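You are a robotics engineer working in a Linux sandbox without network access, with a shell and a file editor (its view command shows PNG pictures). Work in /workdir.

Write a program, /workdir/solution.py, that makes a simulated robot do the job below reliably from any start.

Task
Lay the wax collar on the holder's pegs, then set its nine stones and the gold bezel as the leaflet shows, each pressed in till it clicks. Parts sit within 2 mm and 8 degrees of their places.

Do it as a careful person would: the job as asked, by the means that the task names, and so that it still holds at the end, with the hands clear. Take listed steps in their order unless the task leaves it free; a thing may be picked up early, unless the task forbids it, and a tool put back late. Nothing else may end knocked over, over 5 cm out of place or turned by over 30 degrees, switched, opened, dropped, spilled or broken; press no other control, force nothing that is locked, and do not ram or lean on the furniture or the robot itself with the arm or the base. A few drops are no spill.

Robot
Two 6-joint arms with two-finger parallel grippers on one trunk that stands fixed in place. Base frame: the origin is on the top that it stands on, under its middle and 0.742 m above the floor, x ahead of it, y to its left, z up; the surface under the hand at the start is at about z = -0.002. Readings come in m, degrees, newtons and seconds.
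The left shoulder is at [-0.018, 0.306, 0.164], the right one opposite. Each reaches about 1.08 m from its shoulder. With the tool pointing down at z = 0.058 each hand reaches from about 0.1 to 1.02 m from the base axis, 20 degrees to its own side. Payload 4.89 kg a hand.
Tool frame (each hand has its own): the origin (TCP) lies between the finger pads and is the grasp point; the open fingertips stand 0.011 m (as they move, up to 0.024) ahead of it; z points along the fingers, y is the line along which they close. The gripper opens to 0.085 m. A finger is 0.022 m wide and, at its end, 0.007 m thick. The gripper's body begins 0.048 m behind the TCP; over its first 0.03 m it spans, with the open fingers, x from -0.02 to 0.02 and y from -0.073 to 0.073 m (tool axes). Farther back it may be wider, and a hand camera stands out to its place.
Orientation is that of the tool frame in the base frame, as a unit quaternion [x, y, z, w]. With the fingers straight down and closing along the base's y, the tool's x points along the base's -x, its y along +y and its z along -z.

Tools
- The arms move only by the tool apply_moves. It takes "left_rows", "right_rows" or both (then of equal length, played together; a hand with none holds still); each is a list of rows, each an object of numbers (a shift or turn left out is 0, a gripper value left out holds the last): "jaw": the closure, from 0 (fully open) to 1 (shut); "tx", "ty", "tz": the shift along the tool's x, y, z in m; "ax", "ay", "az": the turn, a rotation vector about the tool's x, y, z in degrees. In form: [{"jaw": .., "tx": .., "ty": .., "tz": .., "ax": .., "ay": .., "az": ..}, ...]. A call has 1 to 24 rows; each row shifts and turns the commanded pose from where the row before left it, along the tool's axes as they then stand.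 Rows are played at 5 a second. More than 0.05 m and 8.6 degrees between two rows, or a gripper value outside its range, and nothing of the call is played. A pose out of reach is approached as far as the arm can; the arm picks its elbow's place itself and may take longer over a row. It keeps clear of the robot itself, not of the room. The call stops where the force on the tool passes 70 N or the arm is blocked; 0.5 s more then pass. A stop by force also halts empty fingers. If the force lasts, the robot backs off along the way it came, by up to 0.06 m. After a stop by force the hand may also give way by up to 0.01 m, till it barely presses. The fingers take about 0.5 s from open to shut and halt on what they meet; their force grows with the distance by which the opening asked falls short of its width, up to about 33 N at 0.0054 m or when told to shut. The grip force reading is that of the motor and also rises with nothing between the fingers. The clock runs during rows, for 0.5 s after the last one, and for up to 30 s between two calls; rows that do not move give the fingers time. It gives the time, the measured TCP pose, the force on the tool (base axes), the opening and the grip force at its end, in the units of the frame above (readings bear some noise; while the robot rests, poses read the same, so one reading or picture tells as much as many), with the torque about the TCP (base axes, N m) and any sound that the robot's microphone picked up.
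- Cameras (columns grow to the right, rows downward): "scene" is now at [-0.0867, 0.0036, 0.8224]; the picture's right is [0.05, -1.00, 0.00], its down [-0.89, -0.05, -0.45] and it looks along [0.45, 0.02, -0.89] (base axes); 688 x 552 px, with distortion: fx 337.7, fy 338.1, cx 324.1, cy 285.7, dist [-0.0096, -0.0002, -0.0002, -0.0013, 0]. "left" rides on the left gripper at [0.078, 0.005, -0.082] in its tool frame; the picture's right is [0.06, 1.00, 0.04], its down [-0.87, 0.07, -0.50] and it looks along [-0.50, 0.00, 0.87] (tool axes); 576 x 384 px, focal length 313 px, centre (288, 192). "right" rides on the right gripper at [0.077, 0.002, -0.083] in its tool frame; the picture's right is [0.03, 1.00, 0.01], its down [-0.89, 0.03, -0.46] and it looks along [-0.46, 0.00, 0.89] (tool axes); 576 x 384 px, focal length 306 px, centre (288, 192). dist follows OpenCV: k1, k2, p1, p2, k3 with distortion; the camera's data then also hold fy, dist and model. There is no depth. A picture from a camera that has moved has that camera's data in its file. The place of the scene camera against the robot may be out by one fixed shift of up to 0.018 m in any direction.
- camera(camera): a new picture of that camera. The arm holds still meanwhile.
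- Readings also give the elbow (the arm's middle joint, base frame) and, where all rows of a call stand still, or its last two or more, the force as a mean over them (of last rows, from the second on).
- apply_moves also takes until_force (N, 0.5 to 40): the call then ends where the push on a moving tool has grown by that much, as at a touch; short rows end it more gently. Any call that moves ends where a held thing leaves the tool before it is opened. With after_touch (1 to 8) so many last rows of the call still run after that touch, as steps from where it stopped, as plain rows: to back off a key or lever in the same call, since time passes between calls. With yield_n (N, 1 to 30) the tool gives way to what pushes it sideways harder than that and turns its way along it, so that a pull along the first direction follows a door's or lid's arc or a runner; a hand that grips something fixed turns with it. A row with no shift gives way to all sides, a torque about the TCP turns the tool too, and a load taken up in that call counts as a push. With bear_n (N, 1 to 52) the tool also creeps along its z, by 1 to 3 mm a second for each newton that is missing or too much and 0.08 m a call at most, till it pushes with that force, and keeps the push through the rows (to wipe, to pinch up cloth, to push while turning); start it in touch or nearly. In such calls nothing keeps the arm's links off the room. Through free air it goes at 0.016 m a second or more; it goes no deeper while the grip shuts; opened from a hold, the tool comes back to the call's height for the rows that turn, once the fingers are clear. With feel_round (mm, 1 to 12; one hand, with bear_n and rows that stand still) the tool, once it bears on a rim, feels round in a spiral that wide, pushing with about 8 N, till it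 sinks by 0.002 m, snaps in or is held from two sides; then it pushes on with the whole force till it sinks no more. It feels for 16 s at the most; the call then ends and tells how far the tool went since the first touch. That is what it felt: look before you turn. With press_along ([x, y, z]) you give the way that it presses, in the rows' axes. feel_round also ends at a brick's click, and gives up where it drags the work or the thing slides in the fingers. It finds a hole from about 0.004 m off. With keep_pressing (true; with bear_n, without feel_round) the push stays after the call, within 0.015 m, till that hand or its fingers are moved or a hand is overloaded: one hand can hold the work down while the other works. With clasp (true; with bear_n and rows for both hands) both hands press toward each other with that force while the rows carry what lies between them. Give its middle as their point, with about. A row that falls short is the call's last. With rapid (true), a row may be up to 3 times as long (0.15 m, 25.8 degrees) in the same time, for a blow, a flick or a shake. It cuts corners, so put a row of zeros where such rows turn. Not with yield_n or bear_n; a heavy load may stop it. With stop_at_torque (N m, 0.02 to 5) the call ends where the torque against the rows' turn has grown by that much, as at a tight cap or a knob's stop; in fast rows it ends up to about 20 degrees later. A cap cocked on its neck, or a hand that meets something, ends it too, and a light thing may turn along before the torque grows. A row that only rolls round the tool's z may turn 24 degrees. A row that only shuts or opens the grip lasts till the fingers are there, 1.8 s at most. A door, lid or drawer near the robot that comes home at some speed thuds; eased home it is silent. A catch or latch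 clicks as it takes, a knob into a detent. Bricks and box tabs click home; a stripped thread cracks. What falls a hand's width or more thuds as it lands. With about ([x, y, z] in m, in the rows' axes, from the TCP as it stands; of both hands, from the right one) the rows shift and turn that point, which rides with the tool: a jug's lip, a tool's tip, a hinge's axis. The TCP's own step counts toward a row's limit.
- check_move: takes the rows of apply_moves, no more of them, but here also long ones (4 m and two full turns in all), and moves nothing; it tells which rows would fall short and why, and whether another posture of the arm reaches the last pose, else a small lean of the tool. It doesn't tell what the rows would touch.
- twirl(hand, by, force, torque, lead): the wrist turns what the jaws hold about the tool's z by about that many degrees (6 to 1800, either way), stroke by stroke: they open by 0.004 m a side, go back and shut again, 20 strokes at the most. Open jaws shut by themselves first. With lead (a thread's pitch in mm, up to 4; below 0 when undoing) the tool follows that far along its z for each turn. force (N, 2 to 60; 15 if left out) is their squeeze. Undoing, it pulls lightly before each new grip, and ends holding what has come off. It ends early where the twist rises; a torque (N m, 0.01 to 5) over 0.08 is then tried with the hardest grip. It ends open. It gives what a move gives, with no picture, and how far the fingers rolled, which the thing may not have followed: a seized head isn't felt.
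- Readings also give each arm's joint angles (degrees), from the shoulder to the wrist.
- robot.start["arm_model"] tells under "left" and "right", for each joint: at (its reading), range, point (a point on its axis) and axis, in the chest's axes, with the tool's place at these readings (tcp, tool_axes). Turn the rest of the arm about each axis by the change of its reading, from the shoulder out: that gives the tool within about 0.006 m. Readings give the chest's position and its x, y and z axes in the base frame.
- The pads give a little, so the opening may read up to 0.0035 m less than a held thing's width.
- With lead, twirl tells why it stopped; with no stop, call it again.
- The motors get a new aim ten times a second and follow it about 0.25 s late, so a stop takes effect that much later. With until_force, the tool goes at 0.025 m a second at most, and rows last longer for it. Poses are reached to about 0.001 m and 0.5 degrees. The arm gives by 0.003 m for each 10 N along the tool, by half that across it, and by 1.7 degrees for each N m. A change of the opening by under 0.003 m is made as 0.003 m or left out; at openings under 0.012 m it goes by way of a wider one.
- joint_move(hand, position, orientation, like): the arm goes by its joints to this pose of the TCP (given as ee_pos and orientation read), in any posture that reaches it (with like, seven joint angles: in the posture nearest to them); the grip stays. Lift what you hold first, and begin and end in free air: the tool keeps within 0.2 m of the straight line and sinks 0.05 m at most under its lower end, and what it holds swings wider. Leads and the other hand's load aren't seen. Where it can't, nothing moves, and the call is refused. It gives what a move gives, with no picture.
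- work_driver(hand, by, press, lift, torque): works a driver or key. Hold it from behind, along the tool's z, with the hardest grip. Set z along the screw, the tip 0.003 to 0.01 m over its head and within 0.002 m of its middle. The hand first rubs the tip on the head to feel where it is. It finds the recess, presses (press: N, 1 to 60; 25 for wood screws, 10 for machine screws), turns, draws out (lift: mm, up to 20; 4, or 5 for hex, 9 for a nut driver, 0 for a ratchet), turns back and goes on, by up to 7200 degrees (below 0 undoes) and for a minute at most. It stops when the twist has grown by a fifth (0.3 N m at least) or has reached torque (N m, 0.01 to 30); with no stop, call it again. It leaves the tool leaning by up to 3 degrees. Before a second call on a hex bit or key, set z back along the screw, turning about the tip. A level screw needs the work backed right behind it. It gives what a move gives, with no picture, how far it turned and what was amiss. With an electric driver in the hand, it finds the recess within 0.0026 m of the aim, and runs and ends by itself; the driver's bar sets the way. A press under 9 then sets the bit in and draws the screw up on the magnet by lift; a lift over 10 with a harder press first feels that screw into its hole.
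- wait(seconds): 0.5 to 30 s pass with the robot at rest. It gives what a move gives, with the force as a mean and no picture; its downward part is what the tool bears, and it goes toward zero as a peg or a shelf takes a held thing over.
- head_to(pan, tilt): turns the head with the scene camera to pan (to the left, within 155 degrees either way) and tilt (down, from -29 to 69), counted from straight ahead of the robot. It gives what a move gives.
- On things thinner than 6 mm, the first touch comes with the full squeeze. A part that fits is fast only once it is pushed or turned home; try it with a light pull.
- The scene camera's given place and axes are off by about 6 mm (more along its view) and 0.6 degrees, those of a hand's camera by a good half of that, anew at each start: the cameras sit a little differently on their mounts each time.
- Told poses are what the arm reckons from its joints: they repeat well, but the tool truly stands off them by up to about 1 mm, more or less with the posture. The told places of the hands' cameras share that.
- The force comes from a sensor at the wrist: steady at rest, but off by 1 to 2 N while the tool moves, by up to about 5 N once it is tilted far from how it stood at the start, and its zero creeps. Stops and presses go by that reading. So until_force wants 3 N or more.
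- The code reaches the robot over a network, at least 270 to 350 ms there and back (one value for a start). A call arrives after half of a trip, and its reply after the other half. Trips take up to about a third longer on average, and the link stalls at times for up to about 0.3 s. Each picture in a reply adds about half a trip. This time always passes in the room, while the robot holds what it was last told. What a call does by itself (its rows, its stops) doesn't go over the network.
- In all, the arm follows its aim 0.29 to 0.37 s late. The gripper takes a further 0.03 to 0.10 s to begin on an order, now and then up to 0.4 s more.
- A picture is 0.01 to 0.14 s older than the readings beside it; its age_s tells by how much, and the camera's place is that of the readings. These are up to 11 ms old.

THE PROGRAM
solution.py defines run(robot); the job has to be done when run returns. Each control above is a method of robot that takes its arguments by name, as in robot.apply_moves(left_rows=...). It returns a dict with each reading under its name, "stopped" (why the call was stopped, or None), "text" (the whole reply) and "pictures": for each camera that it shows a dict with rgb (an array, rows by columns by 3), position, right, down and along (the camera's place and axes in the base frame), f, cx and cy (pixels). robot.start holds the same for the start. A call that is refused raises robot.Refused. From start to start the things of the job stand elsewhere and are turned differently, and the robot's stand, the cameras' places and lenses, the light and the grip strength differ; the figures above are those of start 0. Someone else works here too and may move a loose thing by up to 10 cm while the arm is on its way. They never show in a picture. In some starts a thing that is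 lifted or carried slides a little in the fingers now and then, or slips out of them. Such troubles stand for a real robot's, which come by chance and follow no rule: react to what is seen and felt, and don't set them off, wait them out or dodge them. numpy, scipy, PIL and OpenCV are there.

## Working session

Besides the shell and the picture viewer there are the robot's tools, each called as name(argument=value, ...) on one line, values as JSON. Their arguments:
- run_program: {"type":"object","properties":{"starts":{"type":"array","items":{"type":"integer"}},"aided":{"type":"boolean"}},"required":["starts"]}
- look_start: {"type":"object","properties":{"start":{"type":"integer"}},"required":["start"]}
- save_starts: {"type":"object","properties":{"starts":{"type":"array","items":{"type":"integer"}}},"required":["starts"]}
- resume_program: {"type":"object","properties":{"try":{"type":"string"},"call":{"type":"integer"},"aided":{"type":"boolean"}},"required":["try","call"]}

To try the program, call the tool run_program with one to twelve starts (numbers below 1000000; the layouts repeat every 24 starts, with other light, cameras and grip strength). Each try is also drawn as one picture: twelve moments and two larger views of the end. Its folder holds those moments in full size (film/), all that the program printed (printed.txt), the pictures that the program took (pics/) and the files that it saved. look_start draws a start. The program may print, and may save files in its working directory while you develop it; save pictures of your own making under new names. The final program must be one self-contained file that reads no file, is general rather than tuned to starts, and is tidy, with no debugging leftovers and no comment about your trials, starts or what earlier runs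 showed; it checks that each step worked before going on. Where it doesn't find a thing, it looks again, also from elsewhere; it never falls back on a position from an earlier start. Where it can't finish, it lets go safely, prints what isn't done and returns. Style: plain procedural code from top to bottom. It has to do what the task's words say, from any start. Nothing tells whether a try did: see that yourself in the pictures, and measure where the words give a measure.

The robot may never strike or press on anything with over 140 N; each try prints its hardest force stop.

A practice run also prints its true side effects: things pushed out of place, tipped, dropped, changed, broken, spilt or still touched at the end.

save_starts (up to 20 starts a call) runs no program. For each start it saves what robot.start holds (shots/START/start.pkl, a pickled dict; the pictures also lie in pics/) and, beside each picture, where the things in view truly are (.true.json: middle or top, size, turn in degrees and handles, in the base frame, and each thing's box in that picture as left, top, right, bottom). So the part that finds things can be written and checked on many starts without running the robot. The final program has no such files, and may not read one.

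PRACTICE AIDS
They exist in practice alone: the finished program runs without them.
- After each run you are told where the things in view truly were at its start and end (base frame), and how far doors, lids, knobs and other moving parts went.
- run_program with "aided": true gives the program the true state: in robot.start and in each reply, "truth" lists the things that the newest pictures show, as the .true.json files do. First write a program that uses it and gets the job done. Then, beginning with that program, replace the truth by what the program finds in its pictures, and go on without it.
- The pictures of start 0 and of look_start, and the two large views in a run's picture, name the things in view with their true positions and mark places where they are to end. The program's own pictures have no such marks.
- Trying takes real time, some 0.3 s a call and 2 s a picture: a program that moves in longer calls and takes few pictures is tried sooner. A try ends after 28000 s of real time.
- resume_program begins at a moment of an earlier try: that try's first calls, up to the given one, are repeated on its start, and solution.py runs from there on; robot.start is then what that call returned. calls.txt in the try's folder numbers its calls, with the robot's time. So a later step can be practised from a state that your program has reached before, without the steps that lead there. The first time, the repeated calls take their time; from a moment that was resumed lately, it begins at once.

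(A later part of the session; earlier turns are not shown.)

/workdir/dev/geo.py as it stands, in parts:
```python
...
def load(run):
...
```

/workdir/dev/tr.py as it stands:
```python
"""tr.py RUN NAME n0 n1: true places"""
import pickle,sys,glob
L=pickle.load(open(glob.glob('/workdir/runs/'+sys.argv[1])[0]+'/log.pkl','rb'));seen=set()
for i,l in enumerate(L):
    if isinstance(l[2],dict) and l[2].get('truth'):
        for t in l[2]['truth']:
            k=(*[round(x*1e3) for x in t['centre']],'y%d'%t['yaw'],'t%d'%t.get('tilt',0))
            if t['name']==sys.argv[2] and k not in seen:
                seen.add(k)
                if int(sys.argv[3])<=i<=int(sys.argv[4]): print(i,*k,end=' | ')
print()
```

run_program(starts=[154,161,162,163,164,165,166,167,168,169,170,171], aided=true)

```text
start 154: the program ran to its end; ended at 939 s after 470 calls; force stops 1, the hardest at 70 N; side effects: none; picture: runs/048_start154/film.png
truly, at the start (base frame, m): wax collar model middle [0.238, 0.4, 0.016], turned -102.0 degrees; large oval stone middle [0.138, 0.124, 0.005], turned -38.0 degrees; square stone middle [0.074, 0.101, 0.005], turned 157.0 degrees; square stone middle [0.162, 0.178, 0.005], turned -164.0 degrees; small oval stone middle [0.176, 0.255, 0.005], turned -37.0 degrees; small oval stone middle [0.346, -0.121, 0.005], turned -140.0 degrees; round stone middle [0.396, 0.08, 0.005], turned -58.0 degrees; small round stone middle [0.115, 0.009, 0.005], turned -76.0 degrees; small round stone middle [0.379, 0.128, 0.005], turned 1.0 degrees; beaded bezel middle [0.112, -0.114, 0.003], turned 42.0 degrees; leaflet middle [0.558, 0.105, 0.14], turned -92.0 degrees; stone paper carton middle [0.622, 0.642, 0.036], turned -55.0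 degrees; model rest middle [0.235, 0.406, 0.006], turned -115.0 degrees; shellac jar middle [0.568, -0.359, 0.049], turned -152.0 degrees; stone sorting board middle [0.271, -0.197, 0.002], turned -135.0 degrees
truly, at the end (base frame, m): wax collar model middle [0.27, 0.136, 0.032], turned -95.0 degrees; large oval stone middle [0.236, 0.139, 0.039], turned -92.0 degrees; square stone middle [0.245, 0.171, 0.039], turned -95.0 degrees; square stone middle [0.239, 0.107, 0.039], turned 176.0 degrees; small oval stone middle [0.251, 0.081, 0.039], turned -93.0 degrees; small oval stone middle [0.26, 0.194, 0.039], turned -93.0 degrees; round stone middle [0.28, 0.211, 0.039], turned 74.0 degrees; round stone middle [0.268, 0.061, 0.039], turned 6.0 degrees; small round stone middle [0.288, 0.047, 0.039], turned 18.0 degrees; small round stone middle [0.302, 0.222, 0.039], turned 34.0 degrees; beaded bezel middle [0.236, 0.139, 0.037], turned 85.0 degrees; leaflet middle [0.558, 0.105, 0.14], turned -92.0 degrees; model rest middle [0.244, 0.406, 0.006], turned -115.0 degrees; stone sorting board middle [0.272, -0.197, 0.002], turned -135.0 degrees
The collar is laid and all parts are in.
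VERDICT ok [2.2 0.2 0. ]
calls 470 pictures 78 snaps 10 clock 938.0 cpu 69

start 161: the program ran to its end; ended at 811 s after 415 calls; force stops 0; side effects: none; picture: runs/048_start161/film.png
truly, at the start (base frame, m): large oval stone middle [0.224, -0.009, 0.002], turned -20.0 degrees; square stone middle [0.141, -0.143, 0.001], turned -94.0 degrees; square stone middle [0.207, 0.06, 0.001], turned -119.0 degrees; small oval stone middle [0.339, -0.302, 0.001], turned 119.0 degrees; small oval stone middle [0.26, -0.132, 0.001], turned 177.0 degrees; round stone middle [0.147, -0.264, 0.001], turned -124.0 degrees; round stone middle [0.429, 0.069, 0.001], turned -141.0 degrees; small round stone middle [0.231, -0.263, 0.001], turned -49.0 degrees; small round stone middle [0.378, -0.405, 0.001], turned 63.0 degrees; beaded bezel middle [0.446, -0.071, 0.0], turned 24.0 degrees; leaflet middle [0.582, 0.123, 0.138], turned -81.0 degrees; shellac jar middle [0.686, -0.296, 0.047], turned -137.0 degrees; talc jar middle [0.753, -0.709, 0.047], turned -132.0 degrees; stone sorting board middle [0.44, -0.267, -0.001], turned -87.0 degrees
truly, at the end (base frame, m): wax collar model middle [0.307, 0.038, 0.029], turned -84.0 degrees; large oval stone middle [0.274, 0.034, 0.036], turned -84.0 degrees; square stone middle [0.283, 0.003, 0.035], turned -174.0 degrees; square stone middle [0.277, 0.066, 0.035], turned -174.0 degrees; small oval stone middle [0.287, 0.092, 0.035], turned 96.0 degrees; small oval stone middle [0.299, -0.02, 0.035], turned 96.0 degrees; round stone middle [0.303, 0.112, 0.035], turned -66.0 degrees; round stone middle [0.319, -0.036, 0.035], turned 159.0 degrees; small round stone middle [0.323, 0.126,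 0.035], turned -7.0 degrees; small round stone middle [0.341, -0.046, 0.035], turned 168.0 degrees; beaded bezel middle [0.274, 0.034, 0.033], turned 96.0 degrees; leaflet middle [0.582, 0.123, 0.138], turned -81.0 degrees; stone sorting board middle [0.44, -0.267, -0.001], turned -87.0 degrees; model rest middle [0.245, 0.338, 0.003], turned -69.0 degrees
The collar is laid and all parts are in.
VERDICT ok [1.1 0.8 0. ]
calls 415 pictures 75 snaps 10 clock 810.1 cpu 60

start 162: the program ran to its end; ended at 815 s after 414 calls; force stops 0; side effects: none; picture: runs/048_start162/film.png
truly, at the start (base frame, m): wax collar model middle [0.321, 0.337, 0.015], turned -93.0 degrees; large oval stone middle [0.46, -0.252, 0.004], turned 45.0 degrees; square stone middle [0.366, -0.02, 0.004], turned -86.0 degrees; square stone middle [0.378, -0.331, 0.004], turned -127.0 degrees; small oval stone middle [0.097, -0.242, 0.004], turned -164.0 degrees; small oval stone middle [0.115, 0.107, 0.004], turned 9.0 degrees; round stone middle [0.23, -0.361, 0.004], turned 110.0 degrees; round stone middle [0.158, -0.014, 0.004], turned 62.0 degrees; small round stone middle [0.126, 0.048, 0.004], turned 146.0 degrees; small round stone middle [0.238, -0.169, 0.01], turned 40.0 degrees; beaded bezel middle [0.444, -0.196, 0.002], turned -83.0 degrees; leaflet middle [0.523, 0.099, 0.13], turned -101.0 degrees; shellac jar middle [0.613, -0.364, 0.048], turned -46.0 degrees; stone sorting board middle [0.281, -0.208, 0.001], turned -101.0 degrees; model rest middle [0.32, 0.337, 0.005], turned -93.0 degrees
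truly, at the end (base frame, m): wax collar model middle [0.262, 0.045, 0.031], turned -93.0 degrees; large oval stone middle [0.229, 0.046, 0.038], turned 86.0 degrees; square stone middle [0.233, 0.014, 0.037], turned 177.0 degrees; square stone middle [0.236, 0.078, 0.037], turned -92.0 degrees; small oval stone middle [0.25, 0.102, 0.037], turned -91.0 degrees; small oval stone middle [0.245, -0.011, 0.037], turned 87.0 degrees; round stone middle [0.27, 0.119, 0.037], turned 159.0 degrees; round stone middle [0.262, -0.03, 0.037], turned 98.0 degrees; small round stone middle [0.283, -0.043, 0.037], turned 47.0 degrees; small round stone middle [0.292, 0.13, 0.037], turned 73.0 degrees; beaded bezel middle [0.229, 0.046, 0.036], turned -92.0 degrees; leaflet middle [0.523, 0.099, 0.13], turned -101.0 degrees; stone sorting board middle [0.281, -0.208, 0.001], turned -101.0 degrees; model rest middle [0.319, 0.338, 0.005], turned -93.0 degrees
The collar is laid and all parts are in.
VERDICT ok [1.4 0.2 0. ]
calls 414 pictures 73 snaps 10 clock 814.9 cpu 62

start 163: the program ran to its end; ended at 781 s after 385 calls; force stops 0; side effects: none; picture: runs/048_start163/film.png
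truly, at the start (base frame, m): wax collar model middle [0.233, 0.314, 0.01], turned -88.0 degrees; large oval stone middle [0.437, -0.337, -0.001], turned -168.0 degrees; square stone middle [0.285, -0.259, 0.005], turned 178.0 degrees; square stone middle [0.504, -0.204, -0.001], turned 62.0 degrees; small oval stone middle [0.18, -0.1, -0.001], turned -108.0 degrees; small oval stone middle [0.361, -0.301, 0.005], turned -99.0 degrees; round stone middle [0.42, -0.416, -0.001], turned -141.0 degrees; round stone middle [0.323, -0.423, -0.001], turned 43.0 degrees; small round stone middle [0.513, -0.273, -0.001], turned 17.0 degrees; small round stone middle [0.429, -0.239, -0.001], turned -4.0 degrees; beaded bezel middle [0.381, -0.126, -0.003], turned 69.0 degrees; leaflet middle [0.517, 0.087, 0.127], turned -83.0 degrees; talc jar middle [0.654, -0.732, 0.045], turned -141.0 degrees; shellac jar middle [0.635, -0.362, 0.045], turned -149.0 degrees; rubber pad middle [0.392, -0.835, 0.009], turned -55.0 degrees
truly, at the end (base frame, m): wax collar model middle [0.272, 0.005, 0.026], turned -86.0 degrees; large oval stone middle [0.24, 0.003, 0.032], turned -86.0 degrees; square stone middle [0.243, 0.034, 0.031], turned -176.0 degrees; square stone middle [0.248, -0.028, 0.031], turned 4.0 degrees; small oval stone middle [0.262, -0.05, 0.031], turned -88.0 degrees; small oval stone middle [0.254, 0.058, 0.031], turned -88.0 degrees; round stone middle [0.271, 0.078, 0.031], turned -55.0 degrees; round stone middle [0.281, -0.067, 0.031], turned 71.0 degrees; small round stone middle [0.291, 0.091, 0.031], turned 57.0 degrees; small round stone middle [0.302, -0.077, 0.031], turned 129.0 degrees; beaded bezel middle [0.24, 0.003, 0.03], turned 94.0 degrees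; leaflet middle [0.517, 0.087, 0.127], turned -83.0 degrees; stone sorting board middle [0.318, -0.242, -0.004], turned -94.0 degrees; model rest middle [0.232, 0.315, 0.0], turned -85.0 degrees
The collar is laid and all parts are in.
VERDICT ok [1.4 0.2 0. ]
calls 385 pictures 67 snaps 10 clock 780.3 cpu 58

start 164: the program ran to its end; ended at 985 s after 488 calls; force stops 0; side effects: none; picture: runs/048_start164/film.png
truly, at the start (base frame, m): wax collar model middle [0.229, 0.268, 0.002], turned 106.0 degrees; large oval stone middle [0.41, -0.068, -0.004], turned -88.0 degrees; square stone middle [0.196, -0.059, -0.004], turned 24.0 degrees; square stone middle [0.332, -0.33, 0.002], turned 37.0 degrees; small oval stone middle [0.425, 0.122, -0.004], turned 64.0 degrees; small oval stone middle [0.192, -0.367, -0.004], turned -153.0 degrees; round stone middle [0.369, -0.305, 0.002], turned -55.0 degrees; round stone middle [0.336, -0.132, -0.004], turned 175.0 degrees; small round stone middle [0.169, -0.247, -0.004], turned 102.0 degrees; small round stone middle [0.082, -0.076, -0.004], turned 50.0 degrees; beaded bezel middle [0.432, 0.041, -0.006], turned 134.0 degrees; leaflet middle [0.581, 0.058, 0.116], turned -92.0 degrees; shellac jar middle [0.667, -0.424, 0.037], turned -142.0 degrees; stone sorting board middle [0.303, -0.283, -0.007], turned -84.0 degrees
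truly, at the end (base frame, m): wax collar model middle [0.294, 0.028, 0.023], turned -87.0 degrees; large oval stone middle [0.261, 0.026, 0.03], turned -87.0 degrees; square stone middle [0.268, -0.006, 0.029], turned 2.0 degrees; square stone middle [0.265, 0.058, 0.029], turned 93.0 degrees; small oval stone middle [0.282, -0.029, 0.029], turned 92.0 degrees; small oval stone middle [0.277, 0.083, 0.029], turned -87.0 degrees; round stone middle [0.301, -0.047, 0.029], turned 2.0 degrees; round stone middle [0.294, 0.103, 0.029], turned -117.0 degrees; small round stone middle [0.315, 0.116, 0.029], turned 127.0 degrees; small round stone middle [0.323, -0.058, 0.029], turned 119.0 degrees; beaded bezel middle [0.261, 0.026, 0.028], turned 91.0 degrees; leaflet middle [0.581, 0.058, 0.116], turned -92.0 degrees; model rest middle [0.188, 0.231, -0.003], turned -47.0 degrees; stone sorting board middle [0.303, -0.283, -0.007], turned -84.0 degrees
The collar is laid and all parts are in.
VERDICT ok [1.5 0.5 0. ]
calls 488 pictures 77 snaps 10 clock 984.5 cpu 66

start 165: the program ran to its end; ended at 839 s after 408 calls; force stops 0; side effects: none; picture: runs/048_start165/film.png
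truly, at the start (base frame, m): wax collar model middle [0.36, 0.377, 0.014], turned -142.0 degrees; large oval stone middle [0.411, 0.132, 0.003], turned 87.0 degrees; square stone middle [0.235, 0.004, 0.003], turned -48.0 degrees; square stone middle [0.301, -0.164, 0.009], turned 173.0 degrees; small oval stone middle [0.177, -0.076, 0.003], turned -140.0 degrees; small oval stone middle [0.452, -0.392, 0.003], turned -167.0 degrees; round stone middle [0.433, -0.163, 0.003], turned 48.0 degrees; round stone middle [0.491, -0.353, 0.003], turned 142.0 degrees; small round stone middle [0.21, 0.085, 0.003], turned 19.0 degrees; small round stone middle [0.066, -0.128, 0.003], turned 40.0 degrees; beaded bezel middle [0.263, -0.327, 0.007], turned -166.0 degrees; leaflet middle [0.58, 0.143, 0.137], turned -98.0 degrees; stone sorting board middle [0.304, -0.238, 0.0], turned -84.0 degrees; shellac jar middle [0.662, -0.441, 0.046], turned -149.0 degrees; model rest middle [0.36, 0.375, 0.004], turned -129.0 degrees
truly, at the end (base frame, m): wax collar model middle [0.32, 0.066, 0.03], turned -92.0 degrees; large oval stone middle [0.286, 0.067, 0.037], turned 88.0 degrees; square stone middle [0.291, 0.035, 0.036], turned -2.0 degrees; square stone middle [0.293, 0.099, 0.036], turned 178.0 degrees; small oval stone middle [0.307, 0.123, 0.036], turned -92.0 degrees; small oval stone middle [0.304, 0.01, 0.036], turned -92.0 degrees; round stone middle [0.326, 0.141, 0.036], turned 128.0 degrees; round stone middle [0.322, -0.009, 0.036], turned 74.0 degrees; small round stone middle [0.347, 0.152, 0.036], turned 68.0 degrees; small round stone middle [0.342, -0.022, 0.036], turned 122.0 degrees; beaded bezel middle [0.286, 0.067, 0.035], turned -92.0 degrees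; leaflet middle [0.58, 0.143, 0.137], turned -98.0 degrees; model rest middle [0.36, 0.375, 0.004], turned -129.0 degrees; stone sorting board middle [0.304, -0.238, 0.0], turned -84.0 degrees
The collar is laid and all parts are in.
VERDICT ok [2.2 0.1 0. ]
calls 408 pictures 73 snaps 10 clock 838.3 cpu 65

start 166: the program ran to its end; ended at 890 s after 424 calls; force stops 0; side effects: none; picture: runs/048_start166/film.png
truly, at the start (base frame, m): wax collar model middle [0.282, 0.279, 0.012], turned -86.0 degrees; large oval stone middle [0.22, -0.322, 0.0], turned 42.0 degrees; square stone middle [0.405, -0.293, 0.005], turned -27.0 degrees; square stone middle [0.251, -0.176, 0.0], turned -99.0 degrees; small oval stone middle [0.32, 0.124, 0.0], turned -158.0 degrees; small oval stone middle [0.397, -0.447, 0.0], turned -12.0 degrees; round stone middle [0.254, -0.245, 0.0], turned -68.0 degrees; round stone middle [0.439, -0.161, 0.0], turned 139.0 degrees; small round stone middle [0.43, -0.003, 0.0], turned -128.0 degrees; small round stone middle [0.448, -0.35, 0.005], turned 179.0 degrees; beaded bezel middle [0.244, -0.381, -0.002], turned 22.0 degrees; leaflet middle [0.558, 0.103, 0.138], turned -84.0 degrees; shellac jar middle [0.751, -0.421, 0.046], turned -135.0 degrees; stone sorting board middle [0.407, -0.316, -0.003], turned -87.0 degrees; talc jar middle [0.777, -0.82, 0.046], turned -36.0 degrees; model rest middle [0.282, 0.277, 0.001], turned -97.0 degrees
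truly, at the end (base frame, m): wax collar model middle [0.332, -0.047, 0.026], turned -83.0 degrees; large oval stone middle [0.3, -0.05, 0.032], turned 97.0 degrees; square stone middle [0.302, -0.019, 0.032], turned 7.0 degrees; square stone middle [0.309, -0.08, 0.032], turned -84.0 degrees; small oval stone middle [0.325, -0.102, 0.032], turned 96.0 degrees; small oval stone middle [0.312, 0.005, 0.032], turned 97.0 degrees; round stone middle [0.328, 0.025, 0.032], turned 170.0 degrees; round stone middle [0.344, -0.117, 0.032], turned 124.0 degrees; small round stone middle [0.347, 0.039, 0.032], turned -85.0 degrees; small round stone middle [0.366, -0.126, 0.032], turned -76.0 degrees; beaded bezel middle [0.3, -0.05, 0.03], turned 96.0 degrees; leaflet middle [0.558, 0.103, 0.138], turned -84.0 degrees; stone sorting board middle [0.408, -0.316, -0.003], turned -87.0 degrees; model rest middle [0.352, 0.274, 0.001], turned -50.0 degrees
The collar is laid and all parts are in.
VERDICT ok [1.2 0.8 0. ]
calls 424 pictures 71 snaps 10 clock 889.3 cpu 61

start 167: the program ran to its end; ended at 889 s after 439 calls; force stops 1, the hardest at 70 N; side effects: none; picture: runs/048_start167/film.png
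truly, at the start (base frame, m): wax collar model middle [0.299, 0.372, 0.016], turned -85.0 degrees; large oval stone middle [0.218, 0.173, 0.005], turned -139.0 degrees; square stone middle [0.338, -0.099, 0.01], turned -31.0 degrees; square stone middle [0.23, 0.099, 0.005], turned 10.0 degrees; small oval stone middle [0.474, 0.102, 0.005], turned 79.0 degrees; small oval stone middle [0.394, -0.099, 0.01], turned 84.0 degrees; round stone middle [0.122, -0.142, 0.005], turned 160.0 degrees; round stone middle [0.19, -0.268, 0.005], turned 90.0 degrees; small round stone middle [0.372, -0.166, 0.01], turned -38.0 degrees; small round stone middle [0.323, -0.332, 0.005], turned -143.0 degrees; beaded bezel middle [0.449, -0.219, 0.003], turned 103.0 degrees; leaflet middle [0.598, 0.14, 0.127], turned -96.0 degrees; shellac jar middle [0.616, -0.327, 0.05], turned -123.0 degrees; model rest middle [0.295, 0.375, 0.006], turned -90.0 degrees
truly, at the end (base frame, m): wax collar model middle [0.324, 0.088, 0.03], turned -95.0 degrees; large oval stone middle [0.292, 0.091, 0.037], turned -98.0 degrees; square stone middle [0.3, 0.12, 0.036], turned -5.0 degrees; square stone middle [0.295, 0.06, 0.036], turned 85.0 degrees; small oval stone middle [0.305, 0.036, 0.036], turned 84.0 degrees; small oval stone middle [0.315, 0.142, 0.036], turned 84.0 degrees; round stone middle [0.333, 0.157, 0.036], turned -91.0 degrees; round stone middle [0.321, 0.018, 0.036], turned 48.0 degrees; small round stone middle [0.34, 0.005, 0.036], turned -122.0 degrees; small round stone middle [0.354, 0.167, 0.036], turned -97.0 degrees; beaded bezel middle [0.292, 0.091, 0.035], turned 85.0 degrees; leaflet middle [0.598, 0.14, 0.127], turned -96.0 degrees; stone sorting board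 middle [0.323, -0.164, 0.002], turned -98.0 degrees; model rest middle [0.298, 0.375, 0.006], turned -90.0 degrees
The collar is laid and all parts are in.
VERDICT ok [1.2 0.  0. ]
calls 439 pictures 74 snaps 10 clock 888.6 cpu 73

start 168: the program ran to its end; ended at 838 s after 409 calls; force stops 0; side effects: none; picture: runs/048_start168/film.png
truly, at the start (base frame, m): wax collar model middle [0.194, 0.22, 0.015], turned -87.0 degrees; large oval stone middle [0.338, -0.301, 0.01], turned 32.0 degrees; square stone middle [0.198, -0.231, 0.003], turned -154.0 degrees; square stone middle [0.449, -0.284, 0.003], turned -54.0 degrees; small oval stone middle [0.209, -0.11, 0.003], turned 107.0 degrees; small oval stone middle [0.128, -0.207, 0.003], turned -35.0 degrees; round stone middle [0.421, -0.243, 0.003], turned -153.0 degrees; small round stone middle [0.429, -0.12, 0.003], turned -3.0 degrees; beaded bezel middle [0.564, -0.302, 0.002], turned 96.0 degrees; shellac jar middle [0.619, -0.39, 0.049], turned -99.0 degrees; stone sorting board middle [0.318, -0.275, 0.001], turned -84.0 degrees; leaflet middle [0.527, 0.138, 0.13], turned -97.0 degrees
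truly, at the end (base frame, m): wax collar model middle [0.302, 0.012, 0.029], turned -89.0 degrees; large oval stone middle [0.271, 0.012, 0.036], turned 91.0 degrees; square stone middle [0.277, -0.018, 0.035], turned -90.0 degrees; square stone middle [0.276, 0.042, 0.035], turned 0.0 degrees; small oval stone middle [0.288, 0.065, 0.035], turned 90.0 degrees; small oval stone middle [0.289, -0.041, 0.035], turned -90.0 degrees; round stone middle [0.307, -0.058, 0.035], turned 36.0 degrees; round stone middle [0.305, 0.083, 0.035], turned 124.0 degrees; small round stone middle [0.327, -0.069, 0.035], turned 96.0 degrees; small round stone middle [0.325, 0.094, 0.035], turned 94.0 degrees; beaded bezel middle [0.271, 0.012, 0.034], turned 90.0 degrees; leaflet middle [0.527, 0.138, 0.13], turned -97.0 degrees; model rest middle [0.194, 0.225, 0.005], turned -101.0 degrees; stone sorting board middle [0.318, -0.275, 0.001], turned -84.0 degrees
The collar is laid and all parts are in.
VERDICT ok [1.4 0.4 0. ]
calls 409 pictures 70 snaps 10 clock 836.9 cpu 57

start 169: the program ran to its end; ended at 773 s after 390 calls; force stops 0; side effects: none; picture: runs/048_start169/film.png
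truly, at the start (base frame, m): large oval stone middle [0.338, -0.035, 0.003], turned 125.0 degrees; square stone middle [0.362, -0.232, 0.008], turned 180.0 degrees; square stone middle [0.258, 0.282, 0.003], turned -4.0 degrees; small oval stone middle [0.429, -0.289, 0.003], turned 123.0 degrees; small oval stone middle [0.109, -0.128, 0.003], turned -92.0 degrees; round stone middle [0.32, -0.124, 0.008], turned -19.0 degrees; round stone middle [0.419, -0.016, 0.003], turned -154.0 degrees; small round stone middle [0.403, -0.119, 0.003], turned 135.0 degrees; small round stone middle [0.16, 0.08, 0.003], turned -103.0 degrees; beaded bezel middle [0.403, -0.355, 0.001], turned -123.0 degrees; leaflet middle [0.571, 0.193, 0.141], turned -85.0 degrees; talc jar middle [0.696, -0.668, 0.049], turned -138.0 degrees; shellac jar middle [0.674, -0.338, 0.049], turned -64.0 degrees; stone sorting board middle [0.301, -0.171, 0.0], turned -91.0 degrees
truly, at the end (base frame, m): wax collar model middle [0.275, 0.104, 0.029], turned -86.0 degrees; large oval stone middle [0.243, 0.102, 0.035], turned 93.0 degrees; square stone middle [0.247, 0.132, 0.035], turned -176.0 degrees; square stone middle [0.251, 0.072, 0.035], turned -86.0 degrees; small oval stone middle [0.257, 0.156, 0.035], turned 95.0 degrees; small oval stone middle [0.265, 0.05, 0.035], turned -87.0 degrees; round stone middle [0.284, 0.033, 0.035], turned -68.0 degrees; round stone middle [0.274, 0.175, 0.035], turned -69.0 degrees; small round stone middle [0.293, 0.188, 0.035], turned -171.0 degrees; small round stone middle [0.305, 0.024, 0.035], turned -166.0 degrees; beaded bezel middle [0.243, 0.102, 0.033], turned -86.0 degrees; leaflet middle [0.571, 0.193, 0.141], turned -85.0 degrees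; stone sorting board middle [0.301, -0.171, 0.0], turned -91.0 degrees; model rest middle [0.223, 0.423, 0.004], turned -67.0 degrees
The collar is laid and all parts are in.
VERDICT ok [1.2 0.6 0. ]
calls 390 pictures 70 snaps 10 clock 772.3 cpu 61

start 170: the program ran to its end; ended at 987 s after 499 calls; force stops 0; side effects: none; picture: runs/048_start170/film.png
truly, at the start (base frame, m): wax collar model middle [0.255, 0.443, 0.016], turned -120.0 degrees; large oval stone middle [0.443, 0.055, 0.005], turned 143.0 degrees; square stone middle [0.16, 0.199, 0.004], turned 8.0 degrees; square stone middle [0.1, -0.252, 0.004], turned -35.0 degrees; small oval stone middle [0.173, -0.007, 0.004], turned 6.0 degrees; small oval stone middle [0.173, -0.139, 0.004], turned 109.0 degrees; round stone middle [0.332, -0.011, 0.004], turned 166.0 degrees; round stone middle [0.267, -0.254, 0.004], turned 88.0 degrees; small round stone middle [0.416, -0.161, 0.004], turned -95.0 degrees; small round stone middle [0.317, -0.061, 0.01], turned 40.0 degrees; beaded bezel middle [0.109, 0.048, 0.003], turned 120.0 degrees; leaflet middle [0.584, 0.214, 0.135], turned -88.0 degrees; stone paper carton middle [0.598, 0.648, 0.034], turned -128.0 degrees; stone sorting board middle [0.312, -0.139, 0.002], turned -97.0 degrees; shellac jar middle [0.622, -0.339, 0.047], turned -152.0 degrees
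truly, at the end (base frame, m): wax collar model middle [0.283, 0.133, 0.031], turned -89.0 degrees; large oval stone middle [0.25, 0.132, 0.038], turned 91.0 degrees; square stone middle [0.256, 0.101, 0.037], turned -89.0 degrees; square stone middle [0.256, 0.164, 0.037], turned 1.0 degrees; small oval stone middle [0.268, 0.188, 0.037], turned 92.0 degrees; small oval stone middle [0.269, 0.078, 0.037], turned 90.0 degrees; round stone middle [0.286, 0.206, 0.037], turned 114.0 degrees; round stone middle [0.288, 0.06, 0.037], turned 143.0 degrees; small round stone middle [0.307, 0.218, 0.037], turned -43.0 degrees; small round stone middle [0.308, 0.048, 0.037], turned -11.0 degrees; beaded bezel middle [0.25, 0.132, 0.036], turned 91.0 degrees; leaflet middle [0.584, 0.214, 0.135], turned -88.0 degrees; stone sorting board middle [0.312, -0.139, 0.002], turned -97.0 degrees; model rest middle [0.245, 0.449, 0.006], turned -101.0 degrees
The collar is laid and all parts are in.
VERDICT ok [1.9 0.5 0. ]
calls 499 pictures 88 snaps 10 clock 986.0 cpu 72

start 171: the program ran to its end; ended at 949 s after 458 calls; force stops 0; side effects: none; picture: runs/048_start171/film.png
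truly, at the start (base frame, m): wax collar model middle [0.321, 0.326, 0.016], turned 110.0 degrees; large oval stone middle [0.351, 0.044, 0.005], turned 155.0 degrees; square stone middle [0.321, -0.126, 0.004], turned -178.0 degrees; square stone middle [0.31, -0.273, 0.011], turned 92.0 degrees; small oval stone middle [0.359, -0.123, 0.004], turned 11.0 degrees; round stone middle [0.246, -0.189, 0.011], turned -161.0 degrees; round stone middle [0.366, -0.298, 0.004], turned 145.0 degrees; small round stone middle [0.304, -0.056, 0.004], turned 98.0 degrees; small round stone middle [0.013, -0.25, 0.004], turned -10.0 degrees; beaded bezel middle [0.103, 0.049, 0.003], turned 80.0 degrees; leaflet middle [0.523, -0.061, 0.142], turned -89.0 degrees; shellac jar middle [0.583, -0.364, 0.046], turned -148.0 degrees; model rest middle [0.303, 0.302, 0.006], turned -58.0 degrees; talc jar middle [0.576, -0.766, 0.046], turned -68.0 degrees
truly, at the end (base frame, m): wax collar model middle [0.213, 0.005, 0.031], turned -88.0 degrees; large oval stone middle [0.182, 0.004, 0.037], turned 94.0 degrees; square stone middle [0.188, -0.027, 0.037], turned -178.0 degrees; square stone middle [0.186, 0.035, 0.037], turned 91.0 degrees; small oval stone middle [0.198, 0.059, 0.037], turned -87.0 degrees; small oval stone middle [0.202, -0.049, 0.037], turned -87.0 degrees; round stone middle [0.22, -0.066, 0.037], turned -91.0 degrees; round stone middle [0.215, 0.077, 0.037], turned -162.0 degrees; small round stone middle [0.241, -0.077, 0.037], turned 79.0 degrees; small round stone middle [0.235, 0.089, 0.037], turned 88.0 degrees; beaded bezel middle [0.182, 0.004, 0.035], turned 92.0 degrees; leaflet middle [0.523, -0.061, 0.142], turned -89.0 degrees; stone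 sorting board middle [0.236, -0.272, 0.002], turned -102.0 degrees; model rest middle [0.304, 0.303, 0.006], turned -58.0 degrees
The collar is laid and all parts are in.
VERDICT ok [1.7 0.  0. ]
calls 458 pictures 79 snaps 10 clock 948.6 cpu 69
```

```bash
cd /workdir/dev && python dig.py "048_*" | cut -c1-260; python tr.py 048_start166 "model rest" 0 500; python tr.py 048_start164 "model rest" 0 500
```

```text
== /workdir/runs/048_start154
165 gold bezel 0.00 [R f.76 take<0.4 0.0 26.6> .87 h-4.3 seat .85 h2.0 p top-FAIL h1.3 p !STOP196 [R f.71 top h1.5 p !LOST215
294 small oval -37.4 [R f.96 take-FAIL .93 h1.9 [R f.97 .97 take<-9.0 0.0 27.6> .88 h-4.2 PUTDOWN h4.1 [R f.96 .95 take<0.4 -0.0 27.6> .80 h-3.5 seat .76 h2.2 p
387 round -53.70 [R f.92 .90 take<-0.3 -0.0 28.0> .86 h-3.3 seat .62 h3.4 FEEL *SNAP
413 small round 68.8 [L f.90 .91 take<-0.1 -0.0 27.5> .89 h-3.6 seat .92 h2.4 FEEL *SNAP
440 small round -68. [L f.93 take<-0.2 0.0 27.1> .89 h-3.8 seat .97 h3.4 FEEL *SNAP
== /workdir/runs/048_start161
112 large oval 0.00 [R f.96 take-FAIL .31 [- [R f.96 .95 take<0.1 -0.0 27.5> .71 h-3.3 seat SLID1.1 .92 h1.1 p
239 small oval 37.45 [R f.96 .95 take<0.1 0.0 27.6> .94 h-3.3 seat SLID1.0 .76 h1.3 p
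== /workdir/runs/048_start162
133 gold bezel 0.00 [R f.77 take<0.5 0.0 26.7> .87 h-5.1 seat .65 h1.6 p top h1.0 p
275 round 53.70 [L f.95 take-FAIL .13 [- [R f.89 take<-0.1 -0.0 27.7> .58 h-3.9 seat .76 h1.6 p
== /workdir/runs/048_start163
111 large oval 0.00 [R f.93 .92 take<-0.3 -0.0 26.9> .78 h-3.0 seat SLID1.0 .78 h0.9 *SNAP
135 gold bezel 0.00 [R f.92 take<0.3 0.0 26.5> .87 h-3.8 seat .72 h2.0 p top h1.2 p
273 round 53.70 [R f.96 .95 take<-0.0 -0.0 27.3> .89 h-2.9 seat SLID1.4 .68 h0.8 *SNAP
== /workdir/runs/048_start164
75 lay_coll < locr .88 .88 taker-FAIL .90 h1.7 light-FAIL locr .85 .85 taker-FAIL .89 h1.4 light-FAIL locr .85 .85 taker .90 h-2.2 light carryr .94 h0.2 locr .86 .86
188 large oval 0.00 [R f.95 take<0.3 -0.0 27.3> .69 h-3.9 seat SLID1.1 .85 h1.7 p
213 gold bezel 0.00 [R f.94 take<-0.0 0.0 26.4> .94 h-4.2 seat SLID3.6 .47 h7.5 SLID-3.2 .70 h1.4 p
322 small oval -37.4 [L f.97 take<0.8 -0.0 27.4>t12 .95 h-1.6 PUTDOWN h4.0 [L f.98 take<-0.1 -0.0 27.6> .93 h-3.7 seat .81 h2.1 p
374 round 53.70 [L f.85 .85 take<0.4 0.0 27.7> .86 h-4.7 seat .64 h2.9 FEEL *SNAP
== /workdir/runs/048_start165
116 large oval 0.00 [R f.81 take<-0.3 -0.0 27.4> .68 h-3.4 seat SLID1.2 .92 h0.8 *SNAP
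164 square 20.20 [L f.96 .95 take<-0.1 -0.0 27.4> .94 h-3.7 PUTDOWN h4.1 [L f.96 .96 take<0.3 -0.0 27.0> .93 h-3.3 seat .71 h1.8 *SNAP
211 square -20.20 [L f.85 take<-0.2 0.0 27.7> .77 h-4.0 seat-FAIL X !LOST227 [L f.77 take<-0.0 -0.0 27.8> .74 h-4.2 seat .85 h0.5 *SNAP
275 small oval -37.4 [L f.94 .94 take<0.1 -0.0 27.5> .85 h-3.2 seat .93 h3.7 FEEL *SNAP
300 round 53.70 [L f.90 .90 take<-0.1 -0.0 27.4> .87 h-2.9 seat SLID1.7 .87 h4.6 FEEL *SNAP
377 small round -68. [R f.90 .91 take<0.2 0.0 28.1> .92 h-4.0 seat .85 h3.1 FEEL *SNAP
== /workdir/runs/048_start166
167 gold bezel 0.00 [L f.78 take<-0.5 -0.0 26.8> .75 h-4.7 seat .74 h1.8 p top h1.1 p !LOST203
== /workdir/runs/048_start167
142 large oval 0.00 [R f.89 .88 take<0.1 0.0 27.3> .73 h-2.7 seat SLID1.3 .77 h1.8 p
167 gold bezel 0.00 [R f.76 take<-0.2 0.0 26.7> .89 h-4.1 seat .75 h1.7 p !STOP192 top h0.9 p !LOST200
252 small oval 37.45 [R f.83 .83 take<0.1 0.0 27.5> .71 h-2.6 PUTDOWN h4.2 [R f.84 .84 take<-0.4 -0.0 27.5> .83 h-2.0 seat .71 h1.9 p
354 round -53.70 [L f.91 .89 take<0.3 0.0 27.8> .77 h-2.8 seat SLID1.1 .58 h2.1 p
== /workdir/runs/048_start168
296 round -53.70 [L f.90 .89 take<1.0 -0.0 27.8>t12 .86 h-0.7 PUTDOWN h3.4 [L f.92 .91 take<-0.0 0.0 27.9> .86 h-3.1 seat .83 h1.7 p
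== /workdir/runs/048_start169
275 round 53.70 [- [R f.97 take<0.1 0.0 27.9> .78 h-3.9 seat .78 h2.1 p
309 round -53.70 [R f.97 .96 take<0.1 0.0 28.0> .94 h-3.3 seat .70 h3.4 FEEL *SNAP
334 small round 68.8 [R f.90 take<0.1 -0.0 27.4> .90 h-3.0 seat .92 h2.5 FEEL *SNAP
359 small round -68. [R f.87 take<0.0 0.0 27.6> .92 h-3.1 seat .91 h2.5 FEEL *SNAP
== /workdir/runs/048_start170
76 lay_coll < locl .89 .89 taker .88 h0.4 light locr .85 .85 X taker .82 h-1.8 light carryr .93 h1.1 locr .90 .90
157 large oval 0.00 [R f.97 take-FAIL .22 [- [R f.97 take<0.0 -0.0 26.8> .91 h-3.3 seat .87 h2.2 p
259 square -20.20 [L f.93 take<0.2 0.0 27.6> .95 h-3.0 seat-FAIL X !LOST277 [- [L f.95 take<-0.1 0.0 27.7> .94 h-3.3 seat-FAIL X !LOST304 [- [L f.90 take<0.2 0.0 27.8> .88 h-3.3 seat .89 h1.9 p
339 small oval 37.45 [L f.97 .97 take<-0.0 -0.0 27.2> .83 h-3.0 seat SLID1.1 .87 h4.0 FEEL *SNAP
391 round 53.70 [L f.94 .94 take<0.1 0.0 27.8> .85 h-3.0 seat .57 h3.5 FEEL *SNAP
443 small round 68.8 [L f.98 take<0.0 0.0 27.9> .98 h-3.6 seat .91 h3.2 FEEL *SNAP
467 small round -68. [L f.91 take<-0.2 -0.0 27.5> .91 h-2.8 seat SLID1.2 .95 h3.5 FEEL *SNAP
== /workdir/runs/048_start171
137 gold bezel 0.00 [L f.75 take<0.1 -0.0 26.2> .90 h-4.7 seat .72 h1.6 p top h0.7 p !LOST171
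198 square -20.20 [L f.88 take-FAIL .09 [- [L f.88 take<0.2 0.0 27.5> .69 h-4.4 seat .73 h1.5 p
271 small oval -37.4 [R f.96 .95 take<6.7 0.0 27.6>t25 .87 h-0.5 PUTDOWN h3.8 [R f.95 .95 take<0.3 0.0 27.6> .86 h-3.4 seat SLID1.0 .82 h2.0 p
403 small round -68. [R f.89 .90 take<6.2 -0.0 27.2>t25 .90 h-1.4 PUTDOWN h3.6 [R f.96 take<-0.3 -0.0 27.7> .87 h-4.3 seat .95 h3.5 FEEL *SNAP
0 282 277 1 y-97 t0 | 89 352 274 1 y-50 t0 | 
22 189 232 -3 y-47 t0 | 124 188 231 -3 y-47 t0 | 
```

```bash
cd /workdir/dev && awk '$1>=86 && $1<=175' ../runs/048_start164/trace.txt | grep -v "look_at\|travel\|spot_collar" | cut -c1-170 | awk '!/open_to/ || NR%2==0' | head -48; python tr.py 048_start164 "wax collar model" 0 175; awk '$1>=186 && $1<=216' ../runs/048_start154/trace.txt | grep "push\|lower\|press" | cut -c1-220; python - <<'E'
import pickle
for r,a,b in (('154',187,197),('154',210,217),('167',189,201)):
  L=pickle.load(open(f'/workdir/runs/048_start{r}/log.pkl','rb'))
  for i in range(a,b):
    n,kw,x=L[i]
    if n=='apply_moves': print(i,x['right_ee_pos'],x['right_ft_force'],x['right_opening'],x.get('heard'),(x['stopped'] or '')[:120])
E
```

```text
  86   fit_outline((view) collar_outline <171.2 251.8 4.2 y105.7 t5.9>) -> {pose:<171.5 251.5 4.3 y105.6 t5.9> scale:1.06 match:0.90}
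  86   lower_until_touch(right <260.6 278.8 21.0 y105.7 t5.9> 2) -> 1.74
  86    glide(right <260.6 278.8 19.0 y105.7 t5.9> 1.50 until_force=3) -> False | <260.9 279.0 22.7 y105.4 t5.9> F[0.4, 0.8, 0.2] op47.2 g0.0  d): the force on the tool c
  87   glide(right <260.7 279.2 23.7 y105.6 t5.9>) -> True | <260.9 278.9 23.9 y105.4 t5.9> F[0.0, 0.6, 0.1] op47.2 g0.1  
  88   grip_lightly(right 40.33) -> False
  88    open_to(right 40.33) -> None | <261.0 278.9 23.8 y105.4 t5.9> F[0.3, 0.6, 0.1] op40.3 g0.0  
  90    open_to(right 40.08) -> None | <260.0 278.5 23.8 y105.4 t5.9> F[0.2, 0.2, 0.0] op40.3 g0.3  
  92    open_to(right 39.83) -> None | <260.0 278.5 23.8 y105.4 t5.9> F[0.1, 0.5, 0.2] op39.6 g0.0  
  94    open_to(right 39.58) -> None | <260.1 278.5 23.8 y105.4 t5.9> F[-0.1, 0.8, 0.0] op39.6 g0.1  
  96    open_to(right 39.33) -> None | <260.1 278.5 23.7 y105.4 t5.9> F[0.0, 0.7, 0.3] op39.6 g0.0  
  98    open_to(right 39.08) -> None | <260.1 278.5 23.6 y105.4 t5.9> F[0.0, 0.7, -0.1] op38.5 g0.0  
 100    open_to(right 38.83) -> None | <260.1 278.5 23.6 y105.4 t5.9> F[0.1, 0.6, 0.1] op38.9 g0.0  
 102    open_to(right 38.58) -> None | <260.1 278.5 23.7 y105.4 t5.9> F[0.3, 0.5, -0.3] op38.5 g0.1  
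 104    open_to(right 38.33) -> None | <260.1 278.5 23.6 y105.4 t5.9> F[0.3, 0.3, 0.0] op38.9 g0.1  
 106    open_to(right 38.08) -> None | <260.1 278.6 24.0 y105.4 t5.9> F[0.1, 0.3, 0.0] op37.4 g0.0  
 108    open_to(right 37.83) -> None | <260.1 278.6 24.0 y105.4 t5.9> F[0.3, 0.1, 0.2] op37.4 g0.0  
 110  open_to(right 52.60) -> None | <260.1 278.6 24.0 y105.4 t5.9> F[0.5, 0.2, -0.1] op52.9 g0.2  
 111  glide(right <260.7 279.1 53.7 y105.5 t5.9> 8.00) -> True | <260.3 278.6 53.9 y105.4 t5.9> F[-0.1, 0.5, -0.8] op52.9 g0.0  
 112  locate_collar(right <171.2 251.8 4.2 y105.7 t5.9>) -> <172.0 249.6 6.0 y107.5 t6.7>
 119   fit_outline((view view) collar_outline <171.2 251.8 4.2 y105.7 t5.9>) -> {pose:<172.0 249.6 6.0 y107.5 t6.7> scale:1.06 match:0.85}
 119   fit_outline((view view) collar_outline <171.2 245.9 4.2 y102.0 t0.0>) -> {pose:<172.0 249.6 6.0 y107.5 t6.7> scale:1.06 match:0.85}
 119  open_to(right 47.33) -> None | <191.6 286.0 118.8 y175.8 t2.7> F[0.8, 0.7, -0.1] op47.5 g0.1  
 122  take_collar(right <172.0 249.6 6.0 y107.5 t6.7> <0.0 92.9 19.0 y-0.0 t0.0> 40.33) -> False
 122   glide(right <260.8 279.7 28.2 y107.5 t6.7> 8.00) -> True | <260.8 279.3 27.8 y107.5 t6.6> F[0.5, 0.8, 0.5] op47.5 g0.0  
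 124   fit_outline((view) collar_outline <172.0 249.6 6.0 y107.5 t6.7>) -> {pose:<171.8 249.3 6.2 y107.4 t6.7> scale:1.06 match:0.89}
 124   lower_until_touch(right <260.8 279.7 20.2 y107.5 t6.7> 2) -> 1.40
 124    glide(right <260.8 279.7 18.2 y107.5 t6.7> 1.50 until_force=3) -> False | <260.7 280.1 21.6 y107.5 t6.7> F[0.4, 0.6, -0.2] op47.5 g0.1  d): the force on the tool 
 125   glide(right <260.8 280.1 22.6 y107.5 t6.7>) -> True | <261.0 280.3 22.7 y107.5 t6.6> F[0.3, 0.3, -0.1] op47.5 g0.0  
 126   grip_lightly(right 40.33) -> False
 126    open_to(right 40.33) -> None | <261.0 280.3 22.6 y107.5 t6.6> F[0.2, 0.4, 0.0] op40.7 g0.7  
 128    open_to(right 40.08) -> None | <261.0 280.3 22.5 y107.5 t6.6> F[-0.1, 0.7, 0.0] op40.0 g0.1  
 130    open_to(right 39.83) -> None | <261.0 280.3 22.5 y107.5 t6.6> F[-0.2, 0.8, -0.3] op39.6 g0.0  
 132    open_to(right 39.58) -> None | <261.1 280.3 22.5 y107.5 t6.6> F[-0.2, 0.7, -0.1] op39.6 g0.3  
 134    open_to(right 39.33) -> None | <261.1 280.3 22.4 y107.5 t6.6> F[-0.3, 0.4, -0.2] op39.6 g0.1  
 136    open_to(right 39.08) -> None | <261.1 280.3 22.4 y107.5 t6.6> F[-0.1, 0.3, -0.3] op38.9 g0.0  
 138    open_to(right 38.83) -> None | <261.2 280.3 22.7 y107.5 t6.6> F[0.2, 0.8, 0.6] op38.9 g0.1  
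 140    open_to(right 38.58) -> None | <261.2 280.4 22.8 y107.5 t6.6> F[-0.2, 0.4, 0.0] op38.9 g0.5  
 142    open_to(right 38.33) -> None | <261.2 280.4 22.7 y107.5 t6.6> F[-0.2, 0.4, -0.2] op38.2 g0.1  
 144    open_to(right 38.08) -> None | <261.2 280.4 22.9 y107.5 t6.6> F[-0.5, 0.5, 0.6] op38.2 g0.1  
 146    open_to(right 37.83) -> None | <261.2 280.4 23.0 y107.5 t6.6> F[-0.3, 0.8, -0.1] op38.2 g0.2  
 148  open_to(right 51.90) -> None | <261.3 280.4 23.0 y107.5 t6.6> F[-0.1, 0.6, -0.3] op51.8 g0.1  
 149  glide(right <260.9 280.2 52.6 y107.5 t6.7> 8.00) -> True | <261.0 280.1 52.3 y107.5 t6.6> F[0.2, 0.8, 0.0] op51.8 g0.1  
 150  locate_collar(right <172.0 249.6 6.0 y107.5 t6.7>) -> <173.6 248.3 5.6 y109.2 t6.5>
 157   fit_outline((view view) collar_outline <172.0 249.6 6.0 y107.5 t6.7>) -> {pose:<173.6 248.3 5.6 y109.2 t6.5> scale:1.06 match:0.85}
 157   fit_outline((view view) collar_outline <171.9 245.0 6.0 y105.0 t0.0>) -> {pose:<173.6 248.3 5.6 y109.2 t6.5> scale:1.06 match:0.85}
 157  open_to(right 47.33) -> None | <190.9 284.1 119.3 y177.4 t3.0> F[0.4, 0.5, -0.2] op47.2 g0.0  
 160  take_collar(right <173.6 248.3 5.6 y109.2 t6.5> <0.0 92.9 19.0 y-0.0 t0.0> 40.33) -> True
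 160   glide(right <261.4 281.0 28.0 y109.2 t6.5> 8.00) -> True | <260.9 281.2 28.1 y109.0 t6.5> F[0.0, 0.6, -0.2] op47.2 g0.1  
0 229 268 2 y106 t6 | 98 229 268 3 y106 t6 | 100 229 268 3 y107 t7 | 101 229 268 2 y107 t6 | 106 230 268 3 y108 t7 | 108 229 268 3 y108 t7 | 137 230 268 3 y108 t6 | 138 230 268 3 y109 t7 | 139 230 268 3 y109 t6 | 142 231 268 3 y109 t7 | 143 231 268 2 y109 t6 | 145 230 268 2 y109 t6 | 169 230 268 18 y109 t6 | 171 252 214 61 y44 t4 | 172 290 121 61 y-32 t2 | 173 293 27 44 y-87 t0 | 175 293 27 37 y-87 t0 | 
 186   lower_until_touch(right <236.6 140.0 59.3 y-4.4 t0.2> 3) -> 2.04
 187   push(right (24 34)) -> None | <236.4 140.2 57.5 y-4.6 t0.2> F[0.2, 0.1, 4.7] op30.0 g45.9  
 192  press_home(right gold bezel 0.00) -> False
 195   lower_until_touch(right <236.2 140.0 64.5 y-94.5 t0.0> 3) -> 1.33
 196   push(right (36 43 50 57)) -> None | <236.8 140.3 66.0 y-94.6 t0.6> F[-0.2, -0.7, 4.2] op25.7 g0.0  d): the force on the tool passed its limit at 70
 206  press_home(right gold bezel 0.00) -> True
 209   lower_until_touch(right <236.2 140.0 64.5 y-94.5 t0.0> 3) -> 1.53
 210   push(right (36 43 50 57)) -> None | <236.5 139.7 64.7 y-94.5 t0.0> F[0.5, -1.5, 12.2] op27.1 g3.1  
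187 [0.2366, 0.14, 0.0612] [-1.5, -0.7, 18.8] 0.03 None 
188 [0.2367, 0.14, 0.0574] [-0.5, -1.1, 22.4] 0.03 None 
189 [0.2364, 0.1402, 0.0575] [0.2, 0.1, 4.7] 0.03 None 
190 [0.2364, 0.1407, 0.0585] [-0.7, -0.3, 2.8] 0.0348 None 
191 [0.2367, 0.1396, 0.0848] [-0.1, -0.1, -0.1] 0.0353 None 
192 [0.2367, 0.1396, 0.0848] [-0.2, 0.1, -0.2] 0.0293 None 
194 [0.2362, 0.1399, 0.0742] [0.1, 0.1, 0.6] 0.0293 None 
195 [0.2362, 0.1403, 0.0658] [-0.1, 0.0, 1.1] 0.0293 None stopped in row 8 (right hand): the force on the tool changed by as much as was asked; the commanded pose now lies on the
196 [0.2365, 0.1401, 0.0651] [-0.8, -3.4, 30.1] 0.0305 None 
210 [0.2366, 0.1399, 0.0651] [-0.4, -1.7, 29.9] 0.03 None 
211 [0.2367, 0.1398, 0.0652] [-1.9, -1.0, 39.0] 0.0281 None 
212 [0.2369, 0.1398, 0.065] [-2.8, -3.4, 47.9] 0.0283 None 
213 [0.2365, 0.1393, 0.0643] [-1.7, -4.0, 55.2] 0.0283 snap 
214 [0.2365, 0.1397, 0.0647] [0.5, -1.5, 12.2] 0.0271 None 
215 [0.2357, 0.1396, 0.0777] [-0.1, 0.0, 0.0] 0.0295 None stopped in row 3 (right hand): the held thing left the tool; the commanded pose is now the measured one
216 [0.2358, 0.1396, 0.0779] [0.0, 0.0, -0.2] 0.0 None 
189 [0.2914, 0.0901, 0.0556] [0.5, 0.1, 10.9] 0.0281 None 
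190 [0.2914, 0.0898, 0.0546] [-0.9, 0.0, 28.4] 0.0281 None 
191 [0.2912, 0.0894, 0.0548] [0.3, 0.9, 5.0] 0.0281 None 
192 [0.291, 0.0897, 0.0569] [-0.2, -0.5, 5.9] 0.0331 None stopped in row 1 (right hand): the force on the tool passed its limit at 70 N (the readings are from after the stop); th
193 [0.2911, 0.0895, 0.0851] [0.3, 0.4, -0.7] 0.0331 None 
194 [0.2911, 0.0895, 0.085] [0.1, 0.1, -0.7] 0.0274 None 
196 [0.2922, 0.0907, 0.0712] [0.2, 0.0, 0.2] 0.0274 None 
197 [0.2926, 0.091, 0.0634] [1.0, -0.2, 0.9] 0.0274 None stopped in row 8 (right hand): the force on the tool changed by as much as was asked; the commanded pose now lies on the
198 [0.2926, 0.0909, 0.0616] [-1.0, -3.4, 29.0] 0.0296 snap 
199 [0.2927, 0.091, 0.0621] [-0.1, -2.1, 8.2] 0.0274 None 
200 [0.2918, 0.0909, 0.078] [-0.4, 0.2, -0.2] 0.0274 None stopped in row 3 (right hand): the held thing left the tool; the commanded pose is now the measured one
```

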